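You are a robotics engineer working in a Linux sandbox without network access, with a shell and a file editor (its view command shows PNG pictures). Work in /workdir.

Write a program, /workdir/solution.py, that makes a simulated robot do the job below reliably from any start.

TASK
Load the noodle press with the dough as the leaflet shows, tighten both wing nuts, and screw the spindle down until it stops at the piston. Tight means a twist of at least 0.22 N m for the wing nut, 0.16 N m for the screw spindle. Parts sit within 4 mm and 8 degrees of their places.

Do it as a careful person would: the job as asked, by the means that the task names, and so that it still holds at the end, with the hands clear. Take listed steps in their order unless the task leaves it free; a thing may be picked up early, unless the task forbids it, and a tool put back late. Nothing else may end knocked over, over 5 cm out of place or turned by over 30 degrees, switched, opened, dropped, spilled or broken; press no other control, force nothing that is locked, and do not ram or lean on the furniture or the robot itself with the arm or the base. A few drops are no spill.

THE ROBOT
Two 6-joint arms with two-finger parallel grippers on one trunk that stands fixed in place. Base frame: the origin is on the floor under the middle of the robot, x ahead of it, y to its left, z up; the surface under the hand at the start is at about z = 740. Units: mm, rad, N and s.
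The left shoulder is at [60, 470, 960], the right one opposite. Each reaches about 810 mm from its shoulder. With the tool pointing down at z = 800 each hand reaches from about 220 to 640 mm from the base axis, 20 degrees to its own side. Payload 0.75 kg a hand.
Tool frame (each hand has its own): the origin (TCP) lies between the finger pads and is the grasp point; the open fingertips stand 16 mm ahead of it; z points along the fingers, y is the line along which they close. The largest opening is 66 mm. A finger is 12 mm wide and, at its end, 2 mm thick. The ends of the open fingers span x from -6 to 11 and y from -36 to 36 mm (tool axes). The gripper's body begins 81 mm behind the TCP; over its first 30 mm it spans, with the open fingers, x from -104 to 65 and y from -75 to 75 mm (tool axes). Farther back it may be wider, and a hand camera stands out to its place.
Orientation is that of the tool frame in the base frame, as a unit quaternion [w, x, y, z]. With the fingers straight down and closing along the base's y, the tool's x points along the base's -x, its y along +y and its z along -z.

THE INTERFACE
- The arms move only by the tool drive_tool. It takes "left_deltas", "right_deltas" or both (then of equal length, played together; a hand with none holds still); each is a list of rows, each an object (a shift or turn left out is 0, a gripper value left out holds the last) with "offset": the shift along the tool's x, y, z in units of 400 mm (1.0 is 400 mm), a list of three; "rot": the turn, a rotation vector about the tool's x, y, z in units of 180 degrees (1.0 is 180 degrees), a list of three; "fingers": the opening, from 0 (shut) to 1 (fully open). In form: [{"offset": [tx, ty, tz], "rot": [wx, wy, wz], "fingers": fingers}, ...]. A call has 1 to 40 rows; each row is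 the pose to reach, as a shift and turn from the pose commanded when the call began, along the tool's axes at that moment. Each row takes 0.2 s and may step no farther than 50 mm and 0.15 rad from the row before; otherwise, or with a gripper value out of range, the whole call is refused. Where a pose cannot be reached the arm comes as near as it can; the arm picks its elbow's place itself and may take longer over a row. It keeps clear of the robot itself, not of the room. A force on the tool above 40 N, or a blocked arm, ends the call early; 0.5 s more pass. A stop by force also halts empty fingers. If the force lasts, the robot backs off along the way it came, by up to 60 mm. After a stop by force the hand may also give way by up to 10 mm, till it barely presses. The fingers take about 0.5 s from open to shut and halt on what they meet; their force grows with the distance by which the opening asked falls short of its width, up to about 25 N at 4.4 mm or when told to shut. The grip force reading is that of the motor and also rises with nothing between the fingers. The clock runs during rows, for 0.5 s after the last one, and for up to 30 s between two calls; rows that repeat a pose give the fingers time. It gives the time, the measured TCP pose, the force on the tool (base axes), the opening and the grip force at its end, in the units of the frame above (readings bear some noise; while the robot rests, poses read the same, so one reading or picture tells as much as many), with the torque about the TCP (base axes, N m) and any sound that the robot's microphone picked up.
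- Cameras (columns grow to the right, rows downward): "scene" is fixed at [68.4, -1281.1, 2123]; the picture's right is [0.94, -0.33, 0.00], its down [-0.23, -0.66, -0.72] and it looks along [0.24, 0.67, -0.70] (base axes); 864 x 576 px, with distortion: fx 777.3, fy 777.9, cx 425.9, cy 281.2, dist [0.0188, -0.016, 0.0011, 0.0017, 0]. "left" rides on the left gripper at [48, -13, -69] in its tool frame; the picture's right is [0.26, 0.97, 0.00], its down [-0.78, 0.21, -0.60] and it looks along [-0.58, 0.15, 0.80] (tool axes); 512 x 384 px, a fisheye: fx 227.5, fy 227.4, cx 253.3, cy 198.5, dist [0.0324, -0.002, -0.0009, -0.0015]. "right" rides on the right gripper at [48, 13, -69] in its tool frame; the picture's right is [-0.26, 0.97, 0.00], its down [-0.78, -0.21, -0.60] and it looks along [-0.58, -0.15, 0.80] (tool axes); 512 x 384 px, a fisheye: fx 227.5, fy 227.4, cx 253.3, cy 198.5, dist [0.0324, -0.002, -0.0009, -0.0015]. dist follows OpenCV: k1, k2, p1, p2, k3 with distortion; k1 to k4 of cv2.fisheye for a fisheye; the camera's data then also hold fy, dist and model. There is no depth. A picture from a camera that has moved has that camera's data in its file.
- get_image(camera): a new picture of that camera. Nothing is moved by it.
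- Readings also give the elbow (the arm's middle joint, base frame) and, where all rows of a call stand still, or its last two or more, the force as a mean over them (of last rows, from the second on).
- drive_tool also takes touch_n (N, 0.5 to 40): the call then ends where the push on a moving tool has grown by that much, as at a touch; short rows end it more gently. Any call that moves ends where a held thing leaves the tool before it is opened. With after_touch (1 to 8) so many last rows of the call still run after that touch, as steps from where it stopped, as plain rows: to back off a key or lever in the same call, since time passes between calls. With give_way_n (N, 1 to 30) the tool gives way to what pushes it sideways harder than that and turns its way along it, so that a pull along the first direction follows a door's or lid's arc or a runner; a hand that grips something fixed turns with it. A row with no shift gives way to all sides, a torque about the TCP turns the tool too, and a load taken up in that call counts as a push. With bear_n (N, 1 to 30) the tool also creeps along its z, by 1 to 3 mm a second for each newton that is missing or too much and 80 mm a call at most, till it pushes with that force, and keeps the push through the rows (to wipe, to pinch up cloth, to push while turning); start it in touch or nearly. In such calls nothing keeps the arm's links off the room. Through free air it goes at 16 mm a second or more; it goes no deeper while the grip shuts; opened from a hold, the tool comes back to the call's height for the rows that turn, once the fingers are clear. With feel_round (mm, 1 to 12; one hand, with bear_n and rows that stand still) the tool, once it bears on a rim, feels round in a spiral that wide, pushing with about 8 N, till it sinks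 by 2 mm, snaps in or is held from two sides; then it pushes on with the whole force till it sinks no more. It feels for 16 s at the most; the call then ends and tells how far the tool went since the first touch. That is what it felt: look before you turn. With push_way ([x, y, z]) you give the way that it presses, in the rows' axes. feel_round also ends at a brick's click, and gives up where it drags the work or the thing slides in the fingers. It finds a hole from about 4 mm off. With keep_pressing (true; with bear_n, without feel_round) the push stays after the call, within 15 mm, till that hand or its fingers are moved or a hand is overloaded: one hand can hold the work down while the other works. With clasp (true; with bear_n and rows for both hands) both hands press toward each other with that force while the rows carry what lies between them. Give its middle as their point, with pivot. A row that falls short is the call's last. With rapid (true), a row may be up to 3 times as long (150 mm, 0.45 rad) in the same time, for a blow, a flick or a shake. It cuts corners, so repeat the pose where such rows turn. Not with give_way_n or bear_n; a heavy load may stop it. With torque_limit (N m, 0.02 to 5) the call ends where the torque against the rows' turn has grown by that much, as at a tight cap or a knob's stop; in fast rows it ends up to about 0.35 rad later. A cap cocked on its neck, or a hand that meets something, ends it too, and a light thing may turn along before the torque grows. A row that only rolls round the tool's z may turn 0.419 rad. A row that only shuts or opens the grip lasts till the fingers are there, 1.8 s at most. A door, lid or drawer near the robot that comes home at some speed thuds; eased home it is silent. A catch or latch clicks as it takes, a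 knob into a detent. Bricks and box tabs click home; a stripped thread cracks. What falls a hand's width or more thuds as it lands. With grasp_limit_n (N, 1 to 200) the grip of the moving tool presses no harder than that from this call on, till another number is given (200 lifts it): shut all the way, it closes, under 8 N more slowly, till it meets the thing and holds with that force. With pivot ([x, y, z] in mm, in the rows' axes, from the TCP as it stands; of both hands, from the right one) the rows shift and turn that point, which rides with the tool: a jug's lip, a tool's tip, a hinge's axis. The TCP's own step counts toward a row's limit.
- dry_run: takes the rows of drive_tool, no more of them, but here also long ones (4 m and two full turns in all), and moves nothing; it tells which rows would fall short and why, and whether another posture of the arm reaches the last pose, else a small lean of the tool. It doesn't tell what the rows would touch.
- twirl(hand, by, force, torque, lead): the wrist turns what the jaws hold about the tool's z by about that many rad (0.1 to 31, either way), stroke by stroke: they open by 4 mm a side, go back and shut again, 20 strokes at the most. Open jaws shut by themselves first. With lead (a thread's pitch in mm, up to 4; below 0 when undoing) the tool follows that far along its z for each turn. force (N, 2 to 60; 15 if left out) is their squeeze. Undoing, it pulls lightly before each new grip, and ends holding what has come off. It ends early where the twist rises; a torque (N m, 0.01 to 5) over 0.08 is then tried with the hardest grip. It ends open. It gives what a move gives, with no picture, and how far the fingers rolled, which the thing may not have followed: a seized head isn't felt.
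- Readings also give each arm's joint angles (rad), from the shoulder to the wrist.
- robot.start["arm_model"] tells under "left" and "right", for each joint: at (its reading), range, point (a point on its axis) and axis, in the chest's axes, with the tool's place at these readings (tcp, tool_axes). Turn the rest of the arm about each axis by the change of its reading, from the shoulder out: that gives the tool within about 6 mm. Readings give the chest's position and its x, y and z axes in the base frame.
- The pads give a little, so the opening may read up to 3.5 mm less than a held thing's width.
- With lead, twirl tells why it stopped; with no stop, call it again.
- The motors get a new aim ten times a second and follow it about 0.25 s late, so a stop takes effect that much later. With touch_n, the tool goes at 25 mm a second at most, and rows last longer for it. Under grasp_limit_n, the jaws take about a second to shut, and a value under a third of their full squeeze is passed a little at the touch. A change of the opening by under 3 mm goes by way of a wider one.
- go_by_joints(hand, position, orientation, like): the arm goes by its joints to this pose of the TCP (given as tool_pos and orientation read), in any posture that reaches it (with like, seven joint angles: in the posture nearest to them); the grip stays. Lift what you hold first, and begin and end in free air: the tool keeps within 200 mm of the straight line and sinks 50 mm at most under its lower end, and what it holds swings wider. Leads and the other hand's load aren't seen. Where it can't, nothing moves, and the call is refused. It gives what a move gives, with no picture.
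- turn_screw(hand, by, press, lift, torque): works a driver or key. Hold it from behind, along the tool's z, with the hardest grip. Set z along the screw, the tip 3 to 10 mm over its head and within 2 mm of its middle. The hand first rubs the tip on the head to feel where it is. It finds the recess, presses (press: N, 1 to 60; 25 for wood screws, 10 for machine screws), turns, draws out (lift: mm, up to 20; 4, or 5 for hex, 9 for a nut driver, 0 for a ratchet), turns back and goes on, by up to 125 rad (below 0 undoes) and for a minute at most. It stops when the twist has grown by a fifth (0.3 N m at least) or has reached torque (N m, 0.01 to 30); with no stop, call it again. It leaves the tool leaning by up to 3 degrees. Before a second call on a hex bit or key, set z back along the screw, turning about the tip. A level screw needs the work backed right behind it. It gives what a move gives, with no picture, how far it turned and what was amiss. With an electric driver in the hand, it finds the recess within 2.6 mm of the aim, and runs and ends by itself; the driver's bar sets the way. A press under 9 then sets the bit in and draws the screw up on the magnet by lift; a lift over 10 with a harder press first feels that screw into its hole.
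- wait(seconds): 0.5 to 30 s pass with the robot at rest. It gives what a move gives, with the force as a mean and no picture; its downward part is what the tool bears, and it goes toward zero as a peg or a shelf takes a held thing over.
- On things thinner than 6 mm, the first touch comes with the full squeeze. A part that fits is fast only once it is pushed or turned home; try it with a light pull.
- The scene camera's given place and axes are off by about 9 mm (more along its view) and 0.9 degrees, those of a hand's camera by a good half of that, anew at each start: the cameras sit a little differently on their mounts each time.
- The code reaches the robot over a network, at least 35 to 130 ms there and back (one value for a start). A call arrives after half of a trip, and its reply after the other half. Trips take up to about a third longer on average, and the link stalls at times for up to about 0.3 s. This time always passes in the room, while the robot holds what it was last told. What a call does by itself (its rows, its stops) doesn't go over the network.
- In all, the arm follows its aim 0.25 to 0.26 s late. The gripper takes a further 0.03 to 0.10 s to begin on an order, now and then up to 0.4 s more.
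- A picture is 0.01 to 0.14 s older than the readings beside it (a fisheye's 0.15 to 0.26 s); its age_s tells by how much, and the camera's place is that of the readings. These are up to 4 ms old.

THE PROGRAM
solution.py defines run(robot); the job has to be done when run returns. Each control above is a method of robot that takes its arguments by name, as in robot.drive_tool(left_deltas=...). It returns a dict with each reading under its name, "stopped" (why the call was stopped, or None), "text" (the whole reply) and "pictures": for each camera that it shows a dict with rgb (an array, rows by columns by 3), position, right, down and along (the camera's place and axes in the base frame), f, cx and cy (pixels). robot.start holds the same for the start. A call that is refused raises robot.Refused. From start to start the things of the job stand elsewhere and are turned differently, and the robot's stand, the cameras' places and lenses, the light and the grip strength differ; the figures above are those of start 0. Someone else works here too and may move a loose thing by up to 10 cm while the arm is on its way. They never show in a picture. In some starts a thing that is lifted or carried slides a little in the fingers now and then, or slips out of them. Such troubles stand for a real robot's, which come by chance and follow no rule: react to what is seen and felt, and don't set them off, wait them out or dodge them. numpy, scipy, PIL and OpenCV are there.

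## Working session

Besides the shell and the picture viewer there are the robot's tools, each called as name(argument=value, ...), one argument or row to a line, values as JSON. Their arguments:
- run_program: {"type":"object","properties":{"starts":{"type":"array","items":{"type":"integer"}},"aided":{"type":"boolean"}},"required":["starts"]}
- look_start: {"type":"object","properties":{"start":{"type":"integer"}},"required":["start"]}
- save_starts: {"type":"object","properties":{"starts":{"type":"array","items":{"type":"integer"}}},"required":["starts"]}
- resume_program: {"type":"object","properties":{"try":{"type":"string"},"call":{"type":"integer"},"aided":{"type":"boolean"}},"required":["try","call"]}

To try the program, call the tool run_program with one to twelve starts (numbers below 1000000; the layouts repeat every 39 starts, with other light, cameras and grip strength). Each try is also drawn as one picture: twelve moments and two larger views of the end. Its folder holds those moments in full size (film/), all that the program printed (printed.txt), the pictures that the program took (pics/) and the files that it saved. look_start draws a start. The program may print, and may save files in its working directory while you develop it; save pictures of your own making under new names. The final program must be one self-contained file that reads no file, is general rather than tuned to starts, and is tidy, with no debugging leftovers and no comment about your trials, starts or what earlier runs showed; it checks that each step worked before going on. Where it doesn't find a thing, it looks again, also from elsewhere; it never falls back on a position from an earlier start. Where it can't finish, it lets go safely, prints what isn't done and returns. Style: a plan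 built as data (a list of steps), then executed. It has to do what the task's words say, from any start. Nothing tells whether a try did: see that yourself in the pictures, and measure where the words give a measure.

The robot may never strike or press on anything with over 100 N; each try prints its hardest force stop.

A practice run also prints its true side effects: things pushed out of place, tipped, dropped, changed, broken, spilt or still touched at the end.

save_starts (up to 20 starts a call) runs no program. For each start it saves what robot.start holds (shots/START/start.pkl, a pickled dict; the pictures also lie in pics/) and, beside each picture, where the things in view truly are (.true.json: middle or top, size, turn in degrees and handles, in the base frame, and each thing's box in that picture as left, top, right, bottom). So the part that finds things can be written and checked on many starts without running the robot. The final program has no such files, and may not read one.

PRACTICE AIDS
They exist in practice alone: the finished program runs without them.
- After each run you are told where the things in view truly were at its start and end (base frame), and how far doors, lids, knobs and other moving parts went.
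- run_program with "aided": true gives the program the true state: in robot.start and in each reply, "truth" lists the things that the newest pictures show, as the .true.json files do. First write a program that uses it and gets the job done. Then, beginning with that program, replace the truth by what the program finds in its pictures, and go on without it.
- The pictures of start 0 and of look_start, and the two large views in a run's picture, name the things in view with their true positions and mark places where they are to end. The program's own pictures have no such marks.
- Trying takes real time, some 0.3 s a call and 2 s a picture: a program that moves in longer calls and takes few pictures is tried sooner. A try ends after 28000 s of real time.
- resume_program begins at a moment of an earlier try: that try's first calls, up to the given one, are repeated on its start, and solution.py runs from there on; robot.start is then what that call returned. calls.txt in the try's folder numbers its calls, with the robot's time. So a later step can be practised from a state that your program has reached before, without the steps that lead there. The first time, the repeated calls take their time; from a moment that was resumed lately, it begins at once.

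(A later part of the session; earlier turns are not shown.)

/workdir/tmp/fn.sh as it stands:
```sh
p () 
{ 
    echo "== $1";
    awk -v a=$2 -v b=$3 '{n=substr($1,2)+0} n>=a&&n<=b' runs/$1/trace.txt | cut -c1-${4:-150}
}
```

```bash
cd /workdir; . tmp/fn.sh; p 039_start92 378 426 175; p 039_start105 164 236 175
```

```text
== 039_start92
#378 t682   sight stand p78 0.75 [391.  -94.2] 0.6 d [ 1.  -1.1] 
#378 t682   rider nut 2 p78 0.44 0.7 0.67 MOVED d [ 1.8 -0.1  1.6 -4.5 -3.8 28.2] [  1.8 -58.1 194. ] tilt 6.0 TRUE [387.0, -154.0] z195.0 yaw-140.0 tilt0
#378 t682 STEP 12 set the spindle into the bar
#378 t682  plan spindle left merit 3.2 lean -36 side -10 yaw 100
#383 t695   sight spindle p79 0.72 [518.6 256.3] 155.8 d [0.  0.1] TRUE [517.0, 253.0] z0.0 yaw-25.0 tilt0
#384 t698   alight hop30 [ 0.5  1.2  1.1  0.1 -0.2  0.2] F [1.0, -0.5, 3.2]
#385 t698   sight spindle p80 0.67 [518.5 256.7] 156.0 d [-0.1  0.4] TRUE [517.0, 253.0] z0.0 yaw-25.0 tilt0
#386 t700   grip [(18.3, 24.6)] F [[-0.6, 0.9, 2.1]]
#388 t701   held spindle p81 0.61 0.64 0.6  d [ 0.7  1.5 -0.4  0.9 -0.2 -1.2]  tilt 0.6 TRUE [518.0, 255.0] z33.0 yaw-23.0 tilt6
#391 t713   held spindle p82 0.12 0.62 0.63 MOVED d [ 4.3  1.   0.6  3.1  1.8 -3.9]  tilt 2.6 TRUE [393.0, -94.0] z226.0 yaw-77.0 tilt10
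#391 t713   sight stand p82 0.70 [392.1 -94.3] 0.8 d [ 1.  -0.1] 
#392 t715   alight hop10 [ 1.3  0.8 -1.3  0.3  0.2  0.1] F [7.6, -13.0, 1.3]
#393 t715   held spindle p83 0.61 0.62 0.63  d [-0.   0.  -0.1  0.  -0.   0. ]  tilt 0.4 TRUE [393.0, -93.0] z209.0 yaw-77.0 tilt9
#393 t715   sight stand p83 0.64 [392.  -94.6] 1.1 d [-0.1 -0.3] 
#394 t718   alight hop15 [ 0.4  0.6  4.4 -0.4 -0.2  0.2] F [2.1, -3.5, -0.4]
#396 t721   alight hop15 [ 0.9  0.5  4.4 -0.1 -0.2  0.3] F [5.1, -11.0, 2.8]
#398 t724   alight hop15 [ 0.   0.2  4.2 -0.3 -0.1  0.2] F [5.9, -11.8, 3.3]
#400 t727   alight hop10 [-2.2 -0.8 -1.  -0.   0.3  0.1] F [6.2, -12.9, 1.8]
#401 t727   held spindle p84 0.63 0.64 0.65  d [-0.1 -0.  -0.1  0.  -0.1 -0. ]  tilt 0.2 TRUE [390.0, -95.0] z210.0 yaw-76.0 tilt9
#401 t727   sight stand p84 0.74 [392.1 -94.7] 1.0 d [ 0.1 -0.1] 
#402 t729   alight hop15 [-0.6 -0.2  4.3 -0.5 -0.4  0.1] F [6.2, -10.8, 3.2]
#404 t732   alight hop15 [-0.7 -0.6  4.3 -0.1 -0.3 -0.2] F [6.7, -11.5, 2.4]
#406 t735   alight hop15 [-0.8 -0.5  4.5 -0.4 -0.3 -0.2] F [5.7, -9.7, 1.2]
#408 t738   alight hop10 [ 0.2  0.  -0.8 -0.1 -0.1  0. ] F [6.9, -12.7, 2.3]
#409 t738   held spindle p85 0.65 0.65 0.67  d [-0.1  0.  -0.   0.1 -0.1 -0.1]  tilt 0.3 TRUE [392.0, -95.0] z210.0 yaw-76.0 tilt9
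#409 t738   sight stand p85 0.73 [392.2 -95. ] 0.8 d [ 0.1 -0.3] 
#410 t741   alight hop15 [-0.6 -0.4  4.3 -0.1 -0.1  0. ] F [6.2, -12.0, 4.1]
#412 t744   alight hop15 [ 2.6  1.8  1.8 -0.1 -0.3  0.3] F [7.5, -11.5, 2.1]
#413 t744   held spindle p86 0.61 0.62 0.63  d [-0.1  0.   0.   0.1 -0.  -0.1]  tilt 0.6 TRUE [396.0, -91.0] z197.0 yaw-76.0 tilt10
#415 t746 TEXT heard: thud
#417 t748   sight stand p87 0.67 [392.4 -93.9] 0.9 d [0.2 1. ] 
#417 t748   rider spindle p87 0.12 0.11 0.15 NONE tilt 0.3 TRUE [407.0, -38.0] z-7.0 yaw88.0 tilt87
#420 t756   sight stand p88 0.76 [392.4 -94.7] 1.2 d [-0.  -0.8] 
#420 t756   rider spindle p88 0.1 0.15 0.16 NONE tilt 0.4 TRUE [407.0, -38.0] z-7.0 yaw88.0 tilt87
#422 t760   sight stand p89 0.78 [391.6 -93.9] 1.1 d [-0.8  0.8] 
#422 t760   rider spindle p89 0.19 0.21 0.19 NONE tilt 0.4 TRUE [407.0, -38.0] z-7.0 yaw88.0 tilt87
#424 t767   sight stand p90 0.75 [391.8 -94.7] 1.2 d [ 0.2 -0.8] 
#424 t767   rider spindle p90 0.07 0.09 0.1 NONE tilt 0.5 TRUE [407.0, -38.0] z-7.0 yaw88.0 tilt87
#424 t767 RECOVER the spindle is not where it was
== 039_start105
#166 t304   sight stand p56 0.74 [ 440.4 -135.3] 0.3 d [0.2 0.3] 
#166 t304   rider bar p56 0.77 0.77 0.77  d [-0.5 -1.  -0.9  0.1  0.1  0.1] [ -0.5  -1.  180.1] tilt 0.1 TRUE [437.0, -141.0] z181.0 yaw-90.0 tilt0
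#166 t304 STEP 8 set the first wing nut on its stud
#166 t304  plan nut 1 right merit 8.1 lean 0 side 6 yaw -60
#168 t308   sight nut 1 p57 0.00 [ 374.2 -288.6] 32.2 d [0. 0.] TRUE [332.0, -258.0] z0.0 yaw18.0 tilt0
#168 t308   sight nut 1 p57 0.12 [ 374.2 -288.6] 32.2 d [0. 0.] TRUE [332.0, -258.0] z0.0 yaw18.0 tilt0
#169 t310 RECOVER the nut 1 is not where it was
#176 t323   sight nut 1 p60 0.78 [ 334.7 -254.3] 18.8 d [-1.3  1.7] TRUE [332.0, -258.0] z0.0 yaw18.0 tilt0
#176 t323   sight nut 1 p60 0.80 [ 334.5 -254.1] 18.2 d [-0.2  0.2] TRUE [332.0, -258.0] z0.0 yaw18.0 tilt0
#176 t323   sight nut 1 p60 0.76 [ 334.4 -254.1] 18.0 d [-0.1 -0.1] TRUE [332.0, -258.0] z0.0 yaw18.0 tilt0
#176 t323  find nut 1 True
#176 t323  plan nut 1 right merit 8.1 lean 0 side 6 yaw -60
#179 t336   sight nut 1 p61 0.67 [ 335.3 -253.3] -162.2 d [0.9 0.8] TRUE [332.0, -258.0] z0.0 yaw18.0 tilt0
#180 t339   alight hop30 [-0.3  0.9  0.6  0.3 -0.1 -0.1] F [0.8, 0.8, 2.5]
#181 t339   sight nut 1 p62 0.55 [ 335. -253.] -161.6 d [-0.4  0.3] TRUE [332.0, -258.0] z0.0 yaw18.0 tilt0
#182 t340   grip [(17.2, 33.2)] F [[0.3, -1.1, 4.0]]
#184 t342   held nut 1 p63 0.28 0.31 0.36 NONE tilt 0.4 TRUE [323.0, -254.0] z-4.0 yaw0.0 tilt118
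#186 t345 RECOVER the nut 1 is not to be made out in the fingers
#193 t362   sight nut 1 p66 0.85 [ 326.2 -239.4] 0.4 d [-1.8 -3.6] TRUE [323.0, -256.0] z0.0 yaw1.0 tilt90
#193 t362   sight nut 1 p66 0.85 [ 326.2 -239. ] 0.6 d [0.  0.3] TRUE [323.0, -256.0] z0.0 yaw1.0 tilt90
#193 t362   sight nut 1 p66 0.83 [ 326.2 -238.9] 0.8 d [-0.   0.2] TRUE [323.0, -256.0] z0.0 yaw1.0 tilt90
#193 t362  find nut 1 True
#193 t362  plan nut 1 right merit 3.7 lean 0 side 48 yaw -120
#193 t362  plan nut 1 right merit 4.9 lean -0 side -48 yaw 0
#196 t372   sight nut 1 p67 0.41 [ 327.1 -238.5] 3.1 d [1.  0.3] TRUE [323.0, -256.0] z0.0 yaw1.0 tilt90
#197 t375   alight hop30 [ 0.  -0.4 -0.1 -0.2  0.   0.1] F [-2.9, -1.4, 3.5]
#198 t375   sight nut 1 p68 0.39 [ 327.1 -238.5] 3.1 d [0. 0.] TRUE [323.0, -256.0] z0.0 yaw1.0 tilt90
#198 t375   sight nut 1 p68 0.39 [ 327.1 -238.5] 3.1 d [0. 0.] TRUE [323.0, -256.0] z0.0 yaw1.0 tilt90
#199 t377 RECOVER the nut 1 is not where it was
#206 t391   sight nut 1 p71 0.84 [ 326.1 -239.3] 0.1 d [-1.9 -3.5] TRUE [323.0, -256.0] z0.0 yaw1.0 tilt90
#206 t391   sight nut 1 p71 0.86 [ 325.8 -239.3] 0.6 d [-0.3 -0. ] TRUE [323.0, -256.0] z0.0 yaw1.0 tilt90
#206 t391   sight nut 1 p71 0.82 [ 325.8 -239.3] 0.8 d [0. 0.] TRUE [323.0, -256.0] z0.0 yaw1.0 tilt90
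#206 t391  find nut 1 True
#206 t391  plan nut 1 right merit 4.1 lean 0 side 48 yaw -120
#206 t391  plan nut 1 right merit 5.8 lean -0 side -43 yaw 0
#209 t401   sight nut 1 p72 0.49 [ 327.4 -238.3] 2.3 d [1.5 1. ] TRUE [323.0, -256.0] z0.0 yaw1.0 tilt90
#210 t404   alight hop30 [-0.3 -0.7 -0.  -0.4 -0.1 -0.1] F [-3.0, -1.8, 2.8]
#211 t404   sight nut 1 p73 0.37 [ 327.4 -238.3] 2.3 d [0. 0.] TRUE [323.0, -256.0] z0.0 yaw1.0 tilt90
#211 t404   sight nut 1 p73 0.37 [ 327.4 -238.3] 2.3 d [0. 0.] TRUE [323.0, -256.0] z0.0 yaw1.0 tilt90
#212 t406 RECOVER the nut 1 is not where it was
#219 t420   sight nut 1 p76 0.86 [ 326.5 -239. ] 0.4 d [-1.5 -3.3] TRUE [323.0, -256.0] z0.0 yaw1.0 tilt90
#219 t420   sight nut 1 p76 0.84 [ 326.1 -238.9] 0.7 d [-0.3  0.1] TRUE [323.0, -256.0] z0.0 yaw1.0 tilt90
#219 t420   sight nut 1 p76 0.84 [ 326.2 -238.9] 0.9 d [0.1 0.1] TRUE [323.0, -256.0] z0.0 yaw1.0 tilt90
#219 t420  find nut 1 True
#219 t420  plan nut 1 right merit 3.8 lean 0 side 48 yaw -120
#219 t420  plan nut 1 right merit 5.1 lean -0 side -48 yaw 0
#222 t430   sight nut 1 p77 0.34 [ 326.2 -238.9] 0.9 d [0. 0.] TRUE [323.0, -256.0] z0.0 yaw1.0 tilt90
#222 t430   sight nut 1 p77 0.51 [ 327.5 -237.3] 1.8 d [1.3 1.6] TRUE [323.0, -256.0] z0.0 yaw1.0 tilt90
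#223 t433   alight hop30 [-0.7 -0.1 -0.  -0.1  0.2 -0. ] F [-3.2, -2.1, 4.3]
#224 t433   sight nut 1 p78 0.42 [ 327.8 -238. ] 2.1 d [ 0.4 -0.7] TRUE [323.0, -256.0] z0.0 yaw1.0 tilt90
#225 t436   alight hop10 [-0.9 -1.2 -0.  -0.   0.3 -0.1] F [-1.1, -1.3, 3.0]
#226 t438   grip [(37.2, 12.7)] F [[0.3, -1.0, 1.4]]
#228 t439   held nut 1 p79 0.49 0.57 0.59 MOVED d [ 0.1  0.1 -0.6 -4.  -2.4  3. ]  tilt 87.7 TRUE [324.0, -255.0] z36.0 yaw1.0 tilt90
#229 t441 RECOVER there is no free place for the nut 1
#230 t443 RECOVER there is no free place for the nut 1
#230 t443 FAILED there is no free place for the nut 1
#231 t445 RECOVER there is no free place for the nut 1
#232 t447 RECOVER there is no free place for the nut 1
#233 t448 RECOVER there is no free place for the nut 1
#234 t450 RECOVER there is no free place for the nut 1
#235 t452 RECOVER there is no free place for the nut 1
#236 t453 RECOVER there is no free place for the nut 1
```

```bash
cd /workdir && cat cfg.json && cat mkd.sh && wc -l *.py && cat plan.py
```

```text
{"last":15}
#!/bin/bash
cd /workdir; ./mk.sh geo.py kin.py est.py parts.py arm.py find.py world.py plan.py job.py "$@" && python3 -c "import ast,sys;ast.parse(open('solution.py').read())"
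   175 arm.py
    84 debug.py
    55 dev.py
    17 drop.py
    63 dv.py
    98 est.py
    35 exp.py
   118 find.py
   433 geo.py
   559 job.py
    74 kin.py
    40 lib0.py
    65 models.py
    13 mont.py
    36 off.py
   144 parts.py
   352 plan.py
   231 proto.py
    33 scatter.py
  2166 solution.py
   159 world.py
  4950 total
from geo import *
from kin import *
from parts import *
from arm import *


# ---------------------------------------------------------------- room to move

PLATE = box(IRON, (-500, -640, 0), (197, 640, 862))
TENT = Hull(DOUGH, [(x, y, z) for y in (-212, 212) for x, z in ((-98, 0), (75, 268), (100, 0))])
AMPLE, RISE = 12.0, 35.0


@functools.lru_cache(None)
def hand_shape(hand, width):
    """The gripper with its camera and the wrist behind it: the faces of each convex piece, and points on their edges."""
    y = -13 * SIDE[hand]
    solids = [solid for solid in fingers_shape(width) if isinstance(solid, Hull)][::2]
    solids += [box(FINGER, (-27, k * (width / 2 + 7), -80), (28, k * (width / 2 + 27), -41)) for k in (-1, 1)]
    solids += [box(FINGER, low, high) for low, high in (
        ((-25, -75, -105), (25, 75, -76)), ((25, y - 15, -98), (66, y + 15, -72)),
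        ((-38, -38, -235), (38, 38, -85)), ((-113, -25, -145), (-35, 25, -97)))]
    firsts = np.cumsum([0] + [len(solid.faces) for solid in solids[:-1]])
    return np.vstack([solid.faces for solid in solids]), firsts, skin(solids, 40.0)


def comfort(hand, pose, far=597.0):
    """How easily an arm holds a pose: zero at best, and very low where it can't."""
    q, span = np.abs(joints_for(hand, pose)), stretch(hand, pose)
    if not (215 < span < far and q[1] < 1.185 and q[3] < 2.72 and 0.25 < q[4] < 2.1 and q[5] < 2.72):
        return -999.0
    return -0.7 * q[3] - 0.2 * q[5] - max(0.0, span - 560) / 15 - 40 * max(0.0, q[1] - 1.1)


class Room:
    """All that a hand has to keep clear of."""

    def __init__(self, things, *skip):
        self.points = np.vstack([-1e3 * Z] + [carry(pose, SKINS[kind_of(name)]) for name, pose in things.items()
                                              if name not in skip + ('leaflet',)])
        self.tree = cKDTree(self.points)
        self.walls = [PLATE.faces] + ([TENT.faces @ inverse(things['leaflet'])] if 'leaflet' in things else [])

    def off_walls(self, points):
        return min((points @ faces[:, :3].T + faces[:, 3]).max(axis=1).min() for faces in self.walls)

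    def round(self, points, far=30.0):
        """How near some points come to anything but the table."""
        return min(self.tree.query(points, distance_upper_bound=far)[0].min(), self.off_walls(points), far)

    def round_hand(self, hand, pose, width):
        """How near the gripper and the forearm come to anything; the fingertips may come close to the table."""
        faces, firsts, edges = hand_shape(hand, round(width))
        points = carry(inverse(pose), self.points)
        points = points[(points[:, 2] < 40) & (np.abs(points[:, 1]) < 100) & (np.abs(points[:, 0] + 25) < 115)]
        depths = np.maximum.reduceat(points @ faces[:, :3].T + faces[:, 3], firsts, axis=1)
        elbow, wrist = chain(hand, joints_for(hand, pose))[1][2:4]
        outer = carry(pose, edges)
        return min(depths.min(initial=25.0), self.off_walls(outer), self.round(np.linspace(wrist, elbow, 8), 70.0) - 42,
                   (outer[:, 2] - TABLE + 10 * (edges[:, 2] > 0)).min())

    def merit(self, hand, poses, width):
        """How good some poses are to pass through, by the least room and the least comfort among them."""
        ease = min(comfort(hand, pose, 601) for pose in poses)
        return ease if ease < -99 else ease / 2 + min([AMPLE] + [self.round_hand(hand, pose, width) for pose in poses])


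def eased(poses, shift=38.0, spin=0.125):
    """Where along a list of poses, from 0 to 1, the rows lie that start and end gently."""
    steps = np.array([gap(b, a) for a, b in zip(poses, poses[1:])])
    cost = np.maximum(np.linalg.norm(steps[:, :3], axis=1) / shift, np.linalg.norm(steps[:, 3:], axis=1) / spin)
    run = np.r_[0, np.cumsum(cost + 1e-6)]
    count = np.arange(1, math.ceil(run[-1]) + 4)
    speed = np.minimum(np.minimum(count, count[::-1]), 3)
    return np.interp(np.cumsum(speed) / speed.sum() * run[-1], run, np.linspace(0, 1, len(poses)))


ARCHES = list(itertools.product((0, 25, 50, 110, 190, 300), (0, 110, 240), (0, 130), (0, 130, 240, -130, -240)))


def arch(hand, start, end, height, back, inward, front):
    """Rows along a curve in the joints' space that bulges up, back along the tool and toward the shoulder, and ends along x."""
    top = max(start[2, 3], end[2, 3]) + height
    handles = [nudge(pose, shift_of(min(top - pose[2, 3], 2.5 * height) * Z - back * pose[:3, 2] - front * (pose is end) * X
                                    - inward * unit((pose[:3, 3] - shoulder(hand)) * [1, 1, 0]))) for pose in (start, end)]
    knots = np.array([joints_for(hand, pose) for pose in (start, *handles, end)])

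    def along(times):
        return [chain(hand, np.array([(1 - t) ** 3, 3 * t * (1 - t) ** 2, 3 * t * t * (1 - t), t ** 3]) @ knots)[0] for t in times]

    return along(eased(along(np.linspace(0, 1, 25))))


def plan_route(room, hand, start, end, width, load=None):
    """Rows along a low arch that leaves room for the hand and for the points of its load, slower where it is tight."""
    def room_at(pose):
        q, points = np.abs(joints_for(hand, pose)), None if load is None else carry(pose, load)
        free = np.inf if load is None else min(room.round(points), points[:, 2].min() - TABLE)
        return min(free, room.round_hand(hand, pose, width)) - 99 * (q[1] > 1.21 or q[4] < 0.12 or max(q[3], q[5]) > 2.9)

    def cost(bulge):
        return np.abs(bulge) @ ((1, 1, 1, 1.5) if load is None else (2, 1.5, 0.7, 0.5)) / 70

    ends, best = [(pose, min(room_at(pose), 13.0)) for pose in (start, end)], (-np.inf, None, None, None)
    fewest = len(arch(hand, start, end, 0, 0, 0, 0))
    for bulge in sorted(ARCHES, key=cost):
        if -cost(bulge) < best[0]:
            break
        poses = arch(hand, start, end, *bulge)
        frees = [room_at(pose) for pose in poses]
        needs = [min(22.0, *(free - 1 + 0.12 * np.linalg.norm(gap(pose, other)[:3]) for other, free in ends)) for pose in poses]
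        spare = min(np.subtract(frees, needs))
        merit = min(spare, 0) - cost(bulge) - max(len(poses) - fewest - 8, 0) / 10
        best = max(best, (merit, spare, poses, frees), key=lambda entry: entry[0])
    _, spare, poses, frees = best
    if spare < -12 and min(frees) < 5:
        raise Trouble('no clear way for the %s hand' % hand)
    return [row for a, b, free in zip([start] + poses, poses, frees) for row in between(a, b, rows_needed(a, b, max(2 * free - 10, 10), 1))]


def viewpoints(room, hand, place, distance=160.0):
    """Poses from which a hand's camera sees a place, each from another side."""
    toward, poses = bearing(hand, place), []
    for swing, aside in ((0, 0), (1.3, -0.7), (-1.3, 0.7)):
        for lean, back in itertools.product(np.arange(0.2, 1.0, 0.1), (distance, distance + 60, distance + 120)):
            pose = pointing(place, toward + swing, lean, toward + aside) @ frame(-Z * back)
            if comfort(hand, pose) > -99 and room.round_hand(hand, pose, OPEN) > 22:
                poses.append(pose)
                break
    return poses


# ---------------------------------------------------------------- how each part is held, and where it goes

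Grip = namedtuple('Grip', 'tips ahead width opening release force ways leans floor crosswise along',
                  defaults=((-63, 63), 1.0, False, 0))
GRIPS = {
    'disc': [Grip(-3, 11.5, 53, 66, 63, 200, 24, (-49, 35))],
    'barrel': [Grip(50, 8, 53.6, 66, 62, 200, 24)],
    'dough': [Grip(29, 8, 44, 62, 53, 15, 24)],
    'piston': [Grip(27, 8, 17.8, 42, 28, 200, 24)],
    'bar': [Grip(2, 11, 25, 46, 38, 200, 2)],
    'nut': [Grip(3, 10, 17.7, 40, 34, 200, 2)],
    'spindle': [Grip(68, 6, 18, 44, 34, 200, 2), Grip(72, 6, 12.8, 40, 30, 200, 2, along=26)],
}
FALLEN_GRIPS = {
    'disc': [GRIPS['disc'][0]._replace(floor=-1.5)],
    **{kind: [GRIPS[kind][0]._replace(leans=(-77, 77))] for kind in ('barrel', 'dough', 'piston')},
    'nut': [Grip(9, 10, 39, 56, 52, 15, 2, (-77, 77), 0.0, True)],
    'spindle': [Grip(33, 8, 12, 34, 28, 200, 2, (-77, 77), 1.0, True)],
}

Seat = namedtuple('Seat', 'on y entry release rest play yaws')
ANY_YAW = np.radians(np.arange(-180, 180, 10))
SEATS = {
    'disc': Seat('stand', 0, RING_TOP, RING_TOP + 4.5, LEDGE, 1.2, ANY_YAW),
    'barrel': Seat('stand', 0, RING_TOP, 85.5, 87, 0.9, ANY_YAW),
    'dough': Seat('barrel', 0, 157, 138, 87, 2.5, ANY_YAW),
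    'piston': Seat('barrel', 0, 157, 134, 132, 0.9, ANY_YAW),
    'bar': Seat('stand', 0, STUD_TOP, SHOULDER - 0.5, SHOULDER, 0.9, np.radians([-90, 90])),
    'nut 1': Seat('stand', STUD_SPACING, STUD_TOP, 201, 202, 0.8, np.radians([-120, -90, -60])),
    'nut 2': Seat('stand', -STUD_SPACING, STUD_TOP, 201, 202, 0.8, np.radians([60, 90, 120])),
    'spindle': Seat('bar', 0, 201, 187, 188, 1.0, ANY_YAW),
}
Carry = namedtuple('Carry', 'merit hand grip turn grasp yaw', defaults=[None] * 5)


def pinch(tips, ahead, lean, side=0.0, pad=4.0):
    """The tool's pose on a thing's axis: fingertips at that height, closing along y, leant about y and then about x."""
    axes = turn(X * side) @ pointing((0, 0, 0), 0, lean)[:3, :3]
    lowest = min((axes @ [x, 0, 15.3])[2] for x in (-1, 9))
    return frame(Z * (tips - lowest + 14 * abs(side)) - axes @ [pad, 0, ahead] * [1, 1, 0], axes)


def off_table(pose, floor):
    """The tool's pose, raised as far as its fingertips need to be that high over the table."""
    return lifted(pose, max(0.0, TABLE + floor - carry(pose, [(-1, 0, 15.3), (9, 0, 15.3)])[:, 2].min()))


def seat_pose(things, name, height, yaw):
    """A part's pose at that height over its seat."""
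    stand, seat = things['stand'], SEATS[name]
    x, y, _ = carry(inverse(stand), things[seat.on][:3, 3])
    return stand @ upright(x, y + seat.y, height, yaw)


def plan_put(room, things, name, hand, grip, hold):
    """The best turn of a held part on its seat, after its merit."""
    seat = SEATS[name]
    heights = seat.release + 6, seat.release + RISE, seat.entry + 25
    return max((room.merit(hand, [seat_pose(things, name, height, yaw) @ inverse(hold) for height in heights],
                           grip.release), yaw) for yaw in seat.yaws)


def like_turns(name, ways, fallen):
    """The turns that leave a part as it looks: about its axis, and end over end for a fallen barrel or roll."""
    turns = [upright(0, 0, 0, 2 * math.pi * k / ways) for k in range(ways)]
    if fallen and name in ('barrel', 'dough'):
        turns += [frame(Z * SHAPES[name][0].length, turn(X * math.pi)) @ spin for spin in turns]
    return turns


def plan_carry(things, name, least=-12.0, hands=tuple(SIDE), to_seat=True):
    """The hand and the grasp that leave the most room where a part is taken and where it goes, with the least lean."""
    fallen, room, best = has_fallen(name, things[name]), Room(things, name), Carry(least)
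    options = [(abs(lean) / 12 + 1.5 * (lean > 10) + abs(side) / 2.5 + grip.along / 4, math.radians(lean), math.radians(side), grip)
               for grip in (FALLEN_GRIPS if fallen else GRIPS)[kind_of(name)]
               for lean in range(grip.leans[0], grip.leans[1] + 1, 7)
               for side in ((0, -6, 6, -12, 12) if grip.ways == 2 and not fallen else (0,))]
    for (cost, lean, side, grip), hand in itertools.product(sorted(options), hands):
        if AMPLE - cost < best.merit + 0.5:
            break
        turns = like_turns(name, grip.ways, fallen)
        grasp = upright(-np.sign(lean) * grip.along, 0, 0, grip.crosswise * math.pi / 2) @ pinch(grip.tips, grip.ahead, lean, side)
        takes = [off_table(things[name] @ like @ grasp, grip.floor) for like in turns]
        merits = np.array([room.merit(hand, [pose, lifted(pose, RISE)], grip.opening)
                           if pose[2, 2] < -0.3 and abs(pose[2, 1]) < 0.25 + 0.15 * grip.crosswise else -999 for pose in takes])
        if merits.max() > max(best.merit + cost, 0):
            merit, yaw = plan_put(room, things, name, hand, grip, inverse(grasp)) if to_seat else (AMPLE, 0.0)
            roll = joints_for(hand, seat_pose(things, name, SEATS[name].entry, yaw) @ grasp)[5] if to_seat else 0.0
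            k = np.argmax(merits - [0.5 * abs(joints_for(hand, pose)[5] - roll) + 20 * fallen * abs(pose[2, 1]) for pose in takes])
            if min(merit, merits[k]) > max(best.merit + cost, 0):
                best = Carry(min(merit, merits[k]) - cost, hand, grip, turns[k], grasp, yaw)
    return best


# ---------------------------------------------------------------- sliding the press

POST_OPENING, BACK_OFF = 38.0, 45.0


def slide_path(corners, pace=12.0):
    """The stand's poses from corner to corner, a row for each."""
    return [pose for a, b in zip(corners, corners[1:]) for pose in between(a, b, rows_needed(a, b, pace, 0.05))]


def with_stand_at(things, riders, pose):
    moved = pose @ inverse(things['stand'])
    return {name: moved @ place if name == 'stand' or name in riders else place for name, place in things.items()}


def plan_post_grasp(things, riders, hand, corners):
    """The best grasp on a hand's post for the whole way, in the stand's frame, after its merit."""
    side, best = SIDE[hand], (-99.0, None)
    path = corners[:1] + slide_path(corners, 60.0)
    rooms = [Room(with_stand_at(things, riders, pose)) for pose in path]
    for height, lean, heading in itertools.product((135, 120), (-40, -55, -70, 40, 55, 70), range(35, 111, 15)):
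        yaw = math.radians(-side * heading + 180 * (lean < 0))
        grasp = upright(0, side * STUD_SPACING, 0, yaw) @ pinch(height, 6, math.radians(lean))
        merit = np.inf
        for k, (room, pose) in enumerate(zip(rooms, path)):
            backs = (0, BACK_OFF) if k in (0, len(path) - 1) else (0,)
            merit = min(merit, room.merit(hand, [pose @ grasp @ frame(-Z * back) for back in backs], POST_OPENING))
            if merit <= best[0]:
                break
        best = max(best, (merit, grasp), key=lambda entry: entry[0])
    return best


def ways_between(start, goal):
    """The stand's ways to a goal, as lists of corners: straight, or round one corner."""
    return ([start, goal], [start, upright(goal[0, 3], start[1, 3], TABLE, yaw_of(start)), goal],
            [start, upright(start[0, 3], goal[1, 3], TABLE, yaw_of(goal)), goal])


def swept(corners):
    """Points of the stand's lower part all along a way, and of the table under it at the end."""
    legs = SKINS['stand'][SKINS['stand'][:, 2] < 100][::3]
    return np.vstack([carry(pose, legs) for pose in slide_path(corners)[1:]] + [carry(corners[-1], legs * [1, 1, 0.1])])


def in_the_way(things, names, corners):
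    """Those of the named things that the stand would come too near on its way."""
    points, first = swept(corners), carry(corners[0], SKINS['stand'])
    rooms = {name: Room({name: things[name]}) for name in names}
    return [name for name, room in rooms.items() if room.round(points) < min(14.0, room.round(first) - 1)]


def plan_holds(things, riders, corners):
    """Each hand's grasp for sliding the stand along a way, or None."""
    grasps = {hand: plan_post_grasp(things, riders, hand, corners) for hand in SIDE}
    return {hand: grasp for hand, (_, grasp) in grasps.items()} if all(merit > 2 for merit, _ in grasps.values()) else None


def in_screwing_reach(stand, slack=0.0):
    """Whether the right hand, pointing straight down, reaches both studs and well over the spindle."""
    spots = carry(stand, [(0, STUD_SPACING, 245), (0, -STUD_SPACING, 245), (0, 0, 305)])
    return all(380 < stretch('right', pointing(spot, 0)) < 592 + slack for spot in spots)


def spots_round(start, edge, far_x, far_y, far_turn):
    """Places for the stand with all feet on the table; the nearest first."""
    steps = lattice((shift_of(X), far_x, far_x // 10 + 1), (shift_of(Y), far_y, far_y // 10 + 1),
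                    (spin_of(Z), far_turn, round(8 * far_turn) + 1))
    spots = (nudge(start, step) for step in sorted(steps, key=lambda step: np.linalg.norm(step[:2]) + 60 * abs(step[5])))
    return (spot for spot in spots if carry(spot, SKINS['stand'])[:, 0].min() > edge + 18)


SMALL_PARTS = ('bar', 'nut 1', 'nut 2')


def plan_work_spot(things, riders, edge):
    """The way to a place where the rest can be fitted, and the small parts that have to be set aside for it."""
    others, best = [name for name in things if name != 'stand' and name not in riders], (np.inf, None, None)
    spots = filter(in_screwing_reach, spots_round(things['stand'], edge, 260, 300, 0.25))
    for count, spot in enumerate(itertools.islice(spots, 40)):
        if count > best[0]:
            break
        layout = with_stand_at(things, riders, spot)
        ways = [(in_the_way(things, others, corners), corners) for corners in ways_between(things['stand'], spot)]
        ways = [(blockers, corners) for blockers, corners in ways if set(blockers) <= set(SMALL_PARTS)]
        if not ways:
            continue
        blockers, corners = min(ways, key=lambda way: len(way[0]))
        if count + 20 * len(blockers) >= best[0]:
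            continue
        for name in SMALL_PARTS:
            if name not in blockers and plan_carry(layout, name, 4.0).hand is None:
                blockers.append(name)
            layout[name] = seat_pose(layout, name, SEATS[name].rest, math.pi / 2)
        cost = count + 20 * len(blockers) + 4 * max(0.0, 6 - plan_carry(layout, 'spindle').merit)
        if cost < best[0] and plan_holds({name: things[name] for name in things if name not in blockers}, riders, corners):
            best = (cost, corners, blockers)
    return best[1:]


def plan_disc_spot(things, edge):
    """The shortest way of the empty stand to a place where the disc can be laid in, or None."""
    start, others = things['stand'], [name for name in things if name != 'stand']
    for spot in itertools.islice(spots_round(start, edge, 100, 100, 0.5), 1, 250):
        if (not in_the_way(things, others, [start, spot]) and plan_carry({**things, 'stand': spot}, 'disc', 1.0).hand
                and plan_holds(things, (), [start, spot])):
            return [start, spot]
    return None


def free_places(things, name, hand, hold, edge, aside, keep_off=None):
    """Where a held part can be stood on the table, nearest to that far aside first, each with the tool's pose for it.

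    The piston may be let go aslant, since it rocks upright on its wide foot.
    """
    room, points = Room(things, name), SKINS[kind_of(name)]
    taken = cKDTree(np.vstack([room.points] + ([] if keep_off is None else [keep_off])) * [1, 1, 0])
    for step in sorted(lattice((shift_of(X), 210, 15), (shift_of(Y), 210, 15)), key=np.linalg.norm):
        for yaw, slant in itertools.product(np.radians(range(-150, 180, 60)), (0, 0.3, -0.3) if name == 'piston' else (0,)):
            place = upright(370 + step[0], aside * SIDE[hand] + step[1], TABLE, yaw)
            pose, outline = place @ frame(axes=turn(hold[1, :3] * slant)), carry(place, points)
            tool = lifted(pose, TABLE - carry(pose, points)[:, 2].min()) @ inverse(hold)
            if (outline[:, 0].min() > max(edge + 40, 270) and np.abs(outline[:, 1]).max() < 540 and room.off_walls(outline) > 50
                    and taken.query(outline * [1, 1, 0])[0].min() > 45 and room.merit(hand, [tool, lifted(tool, RISE)], OPEN) > 6):
                yield place, tool
                break
```

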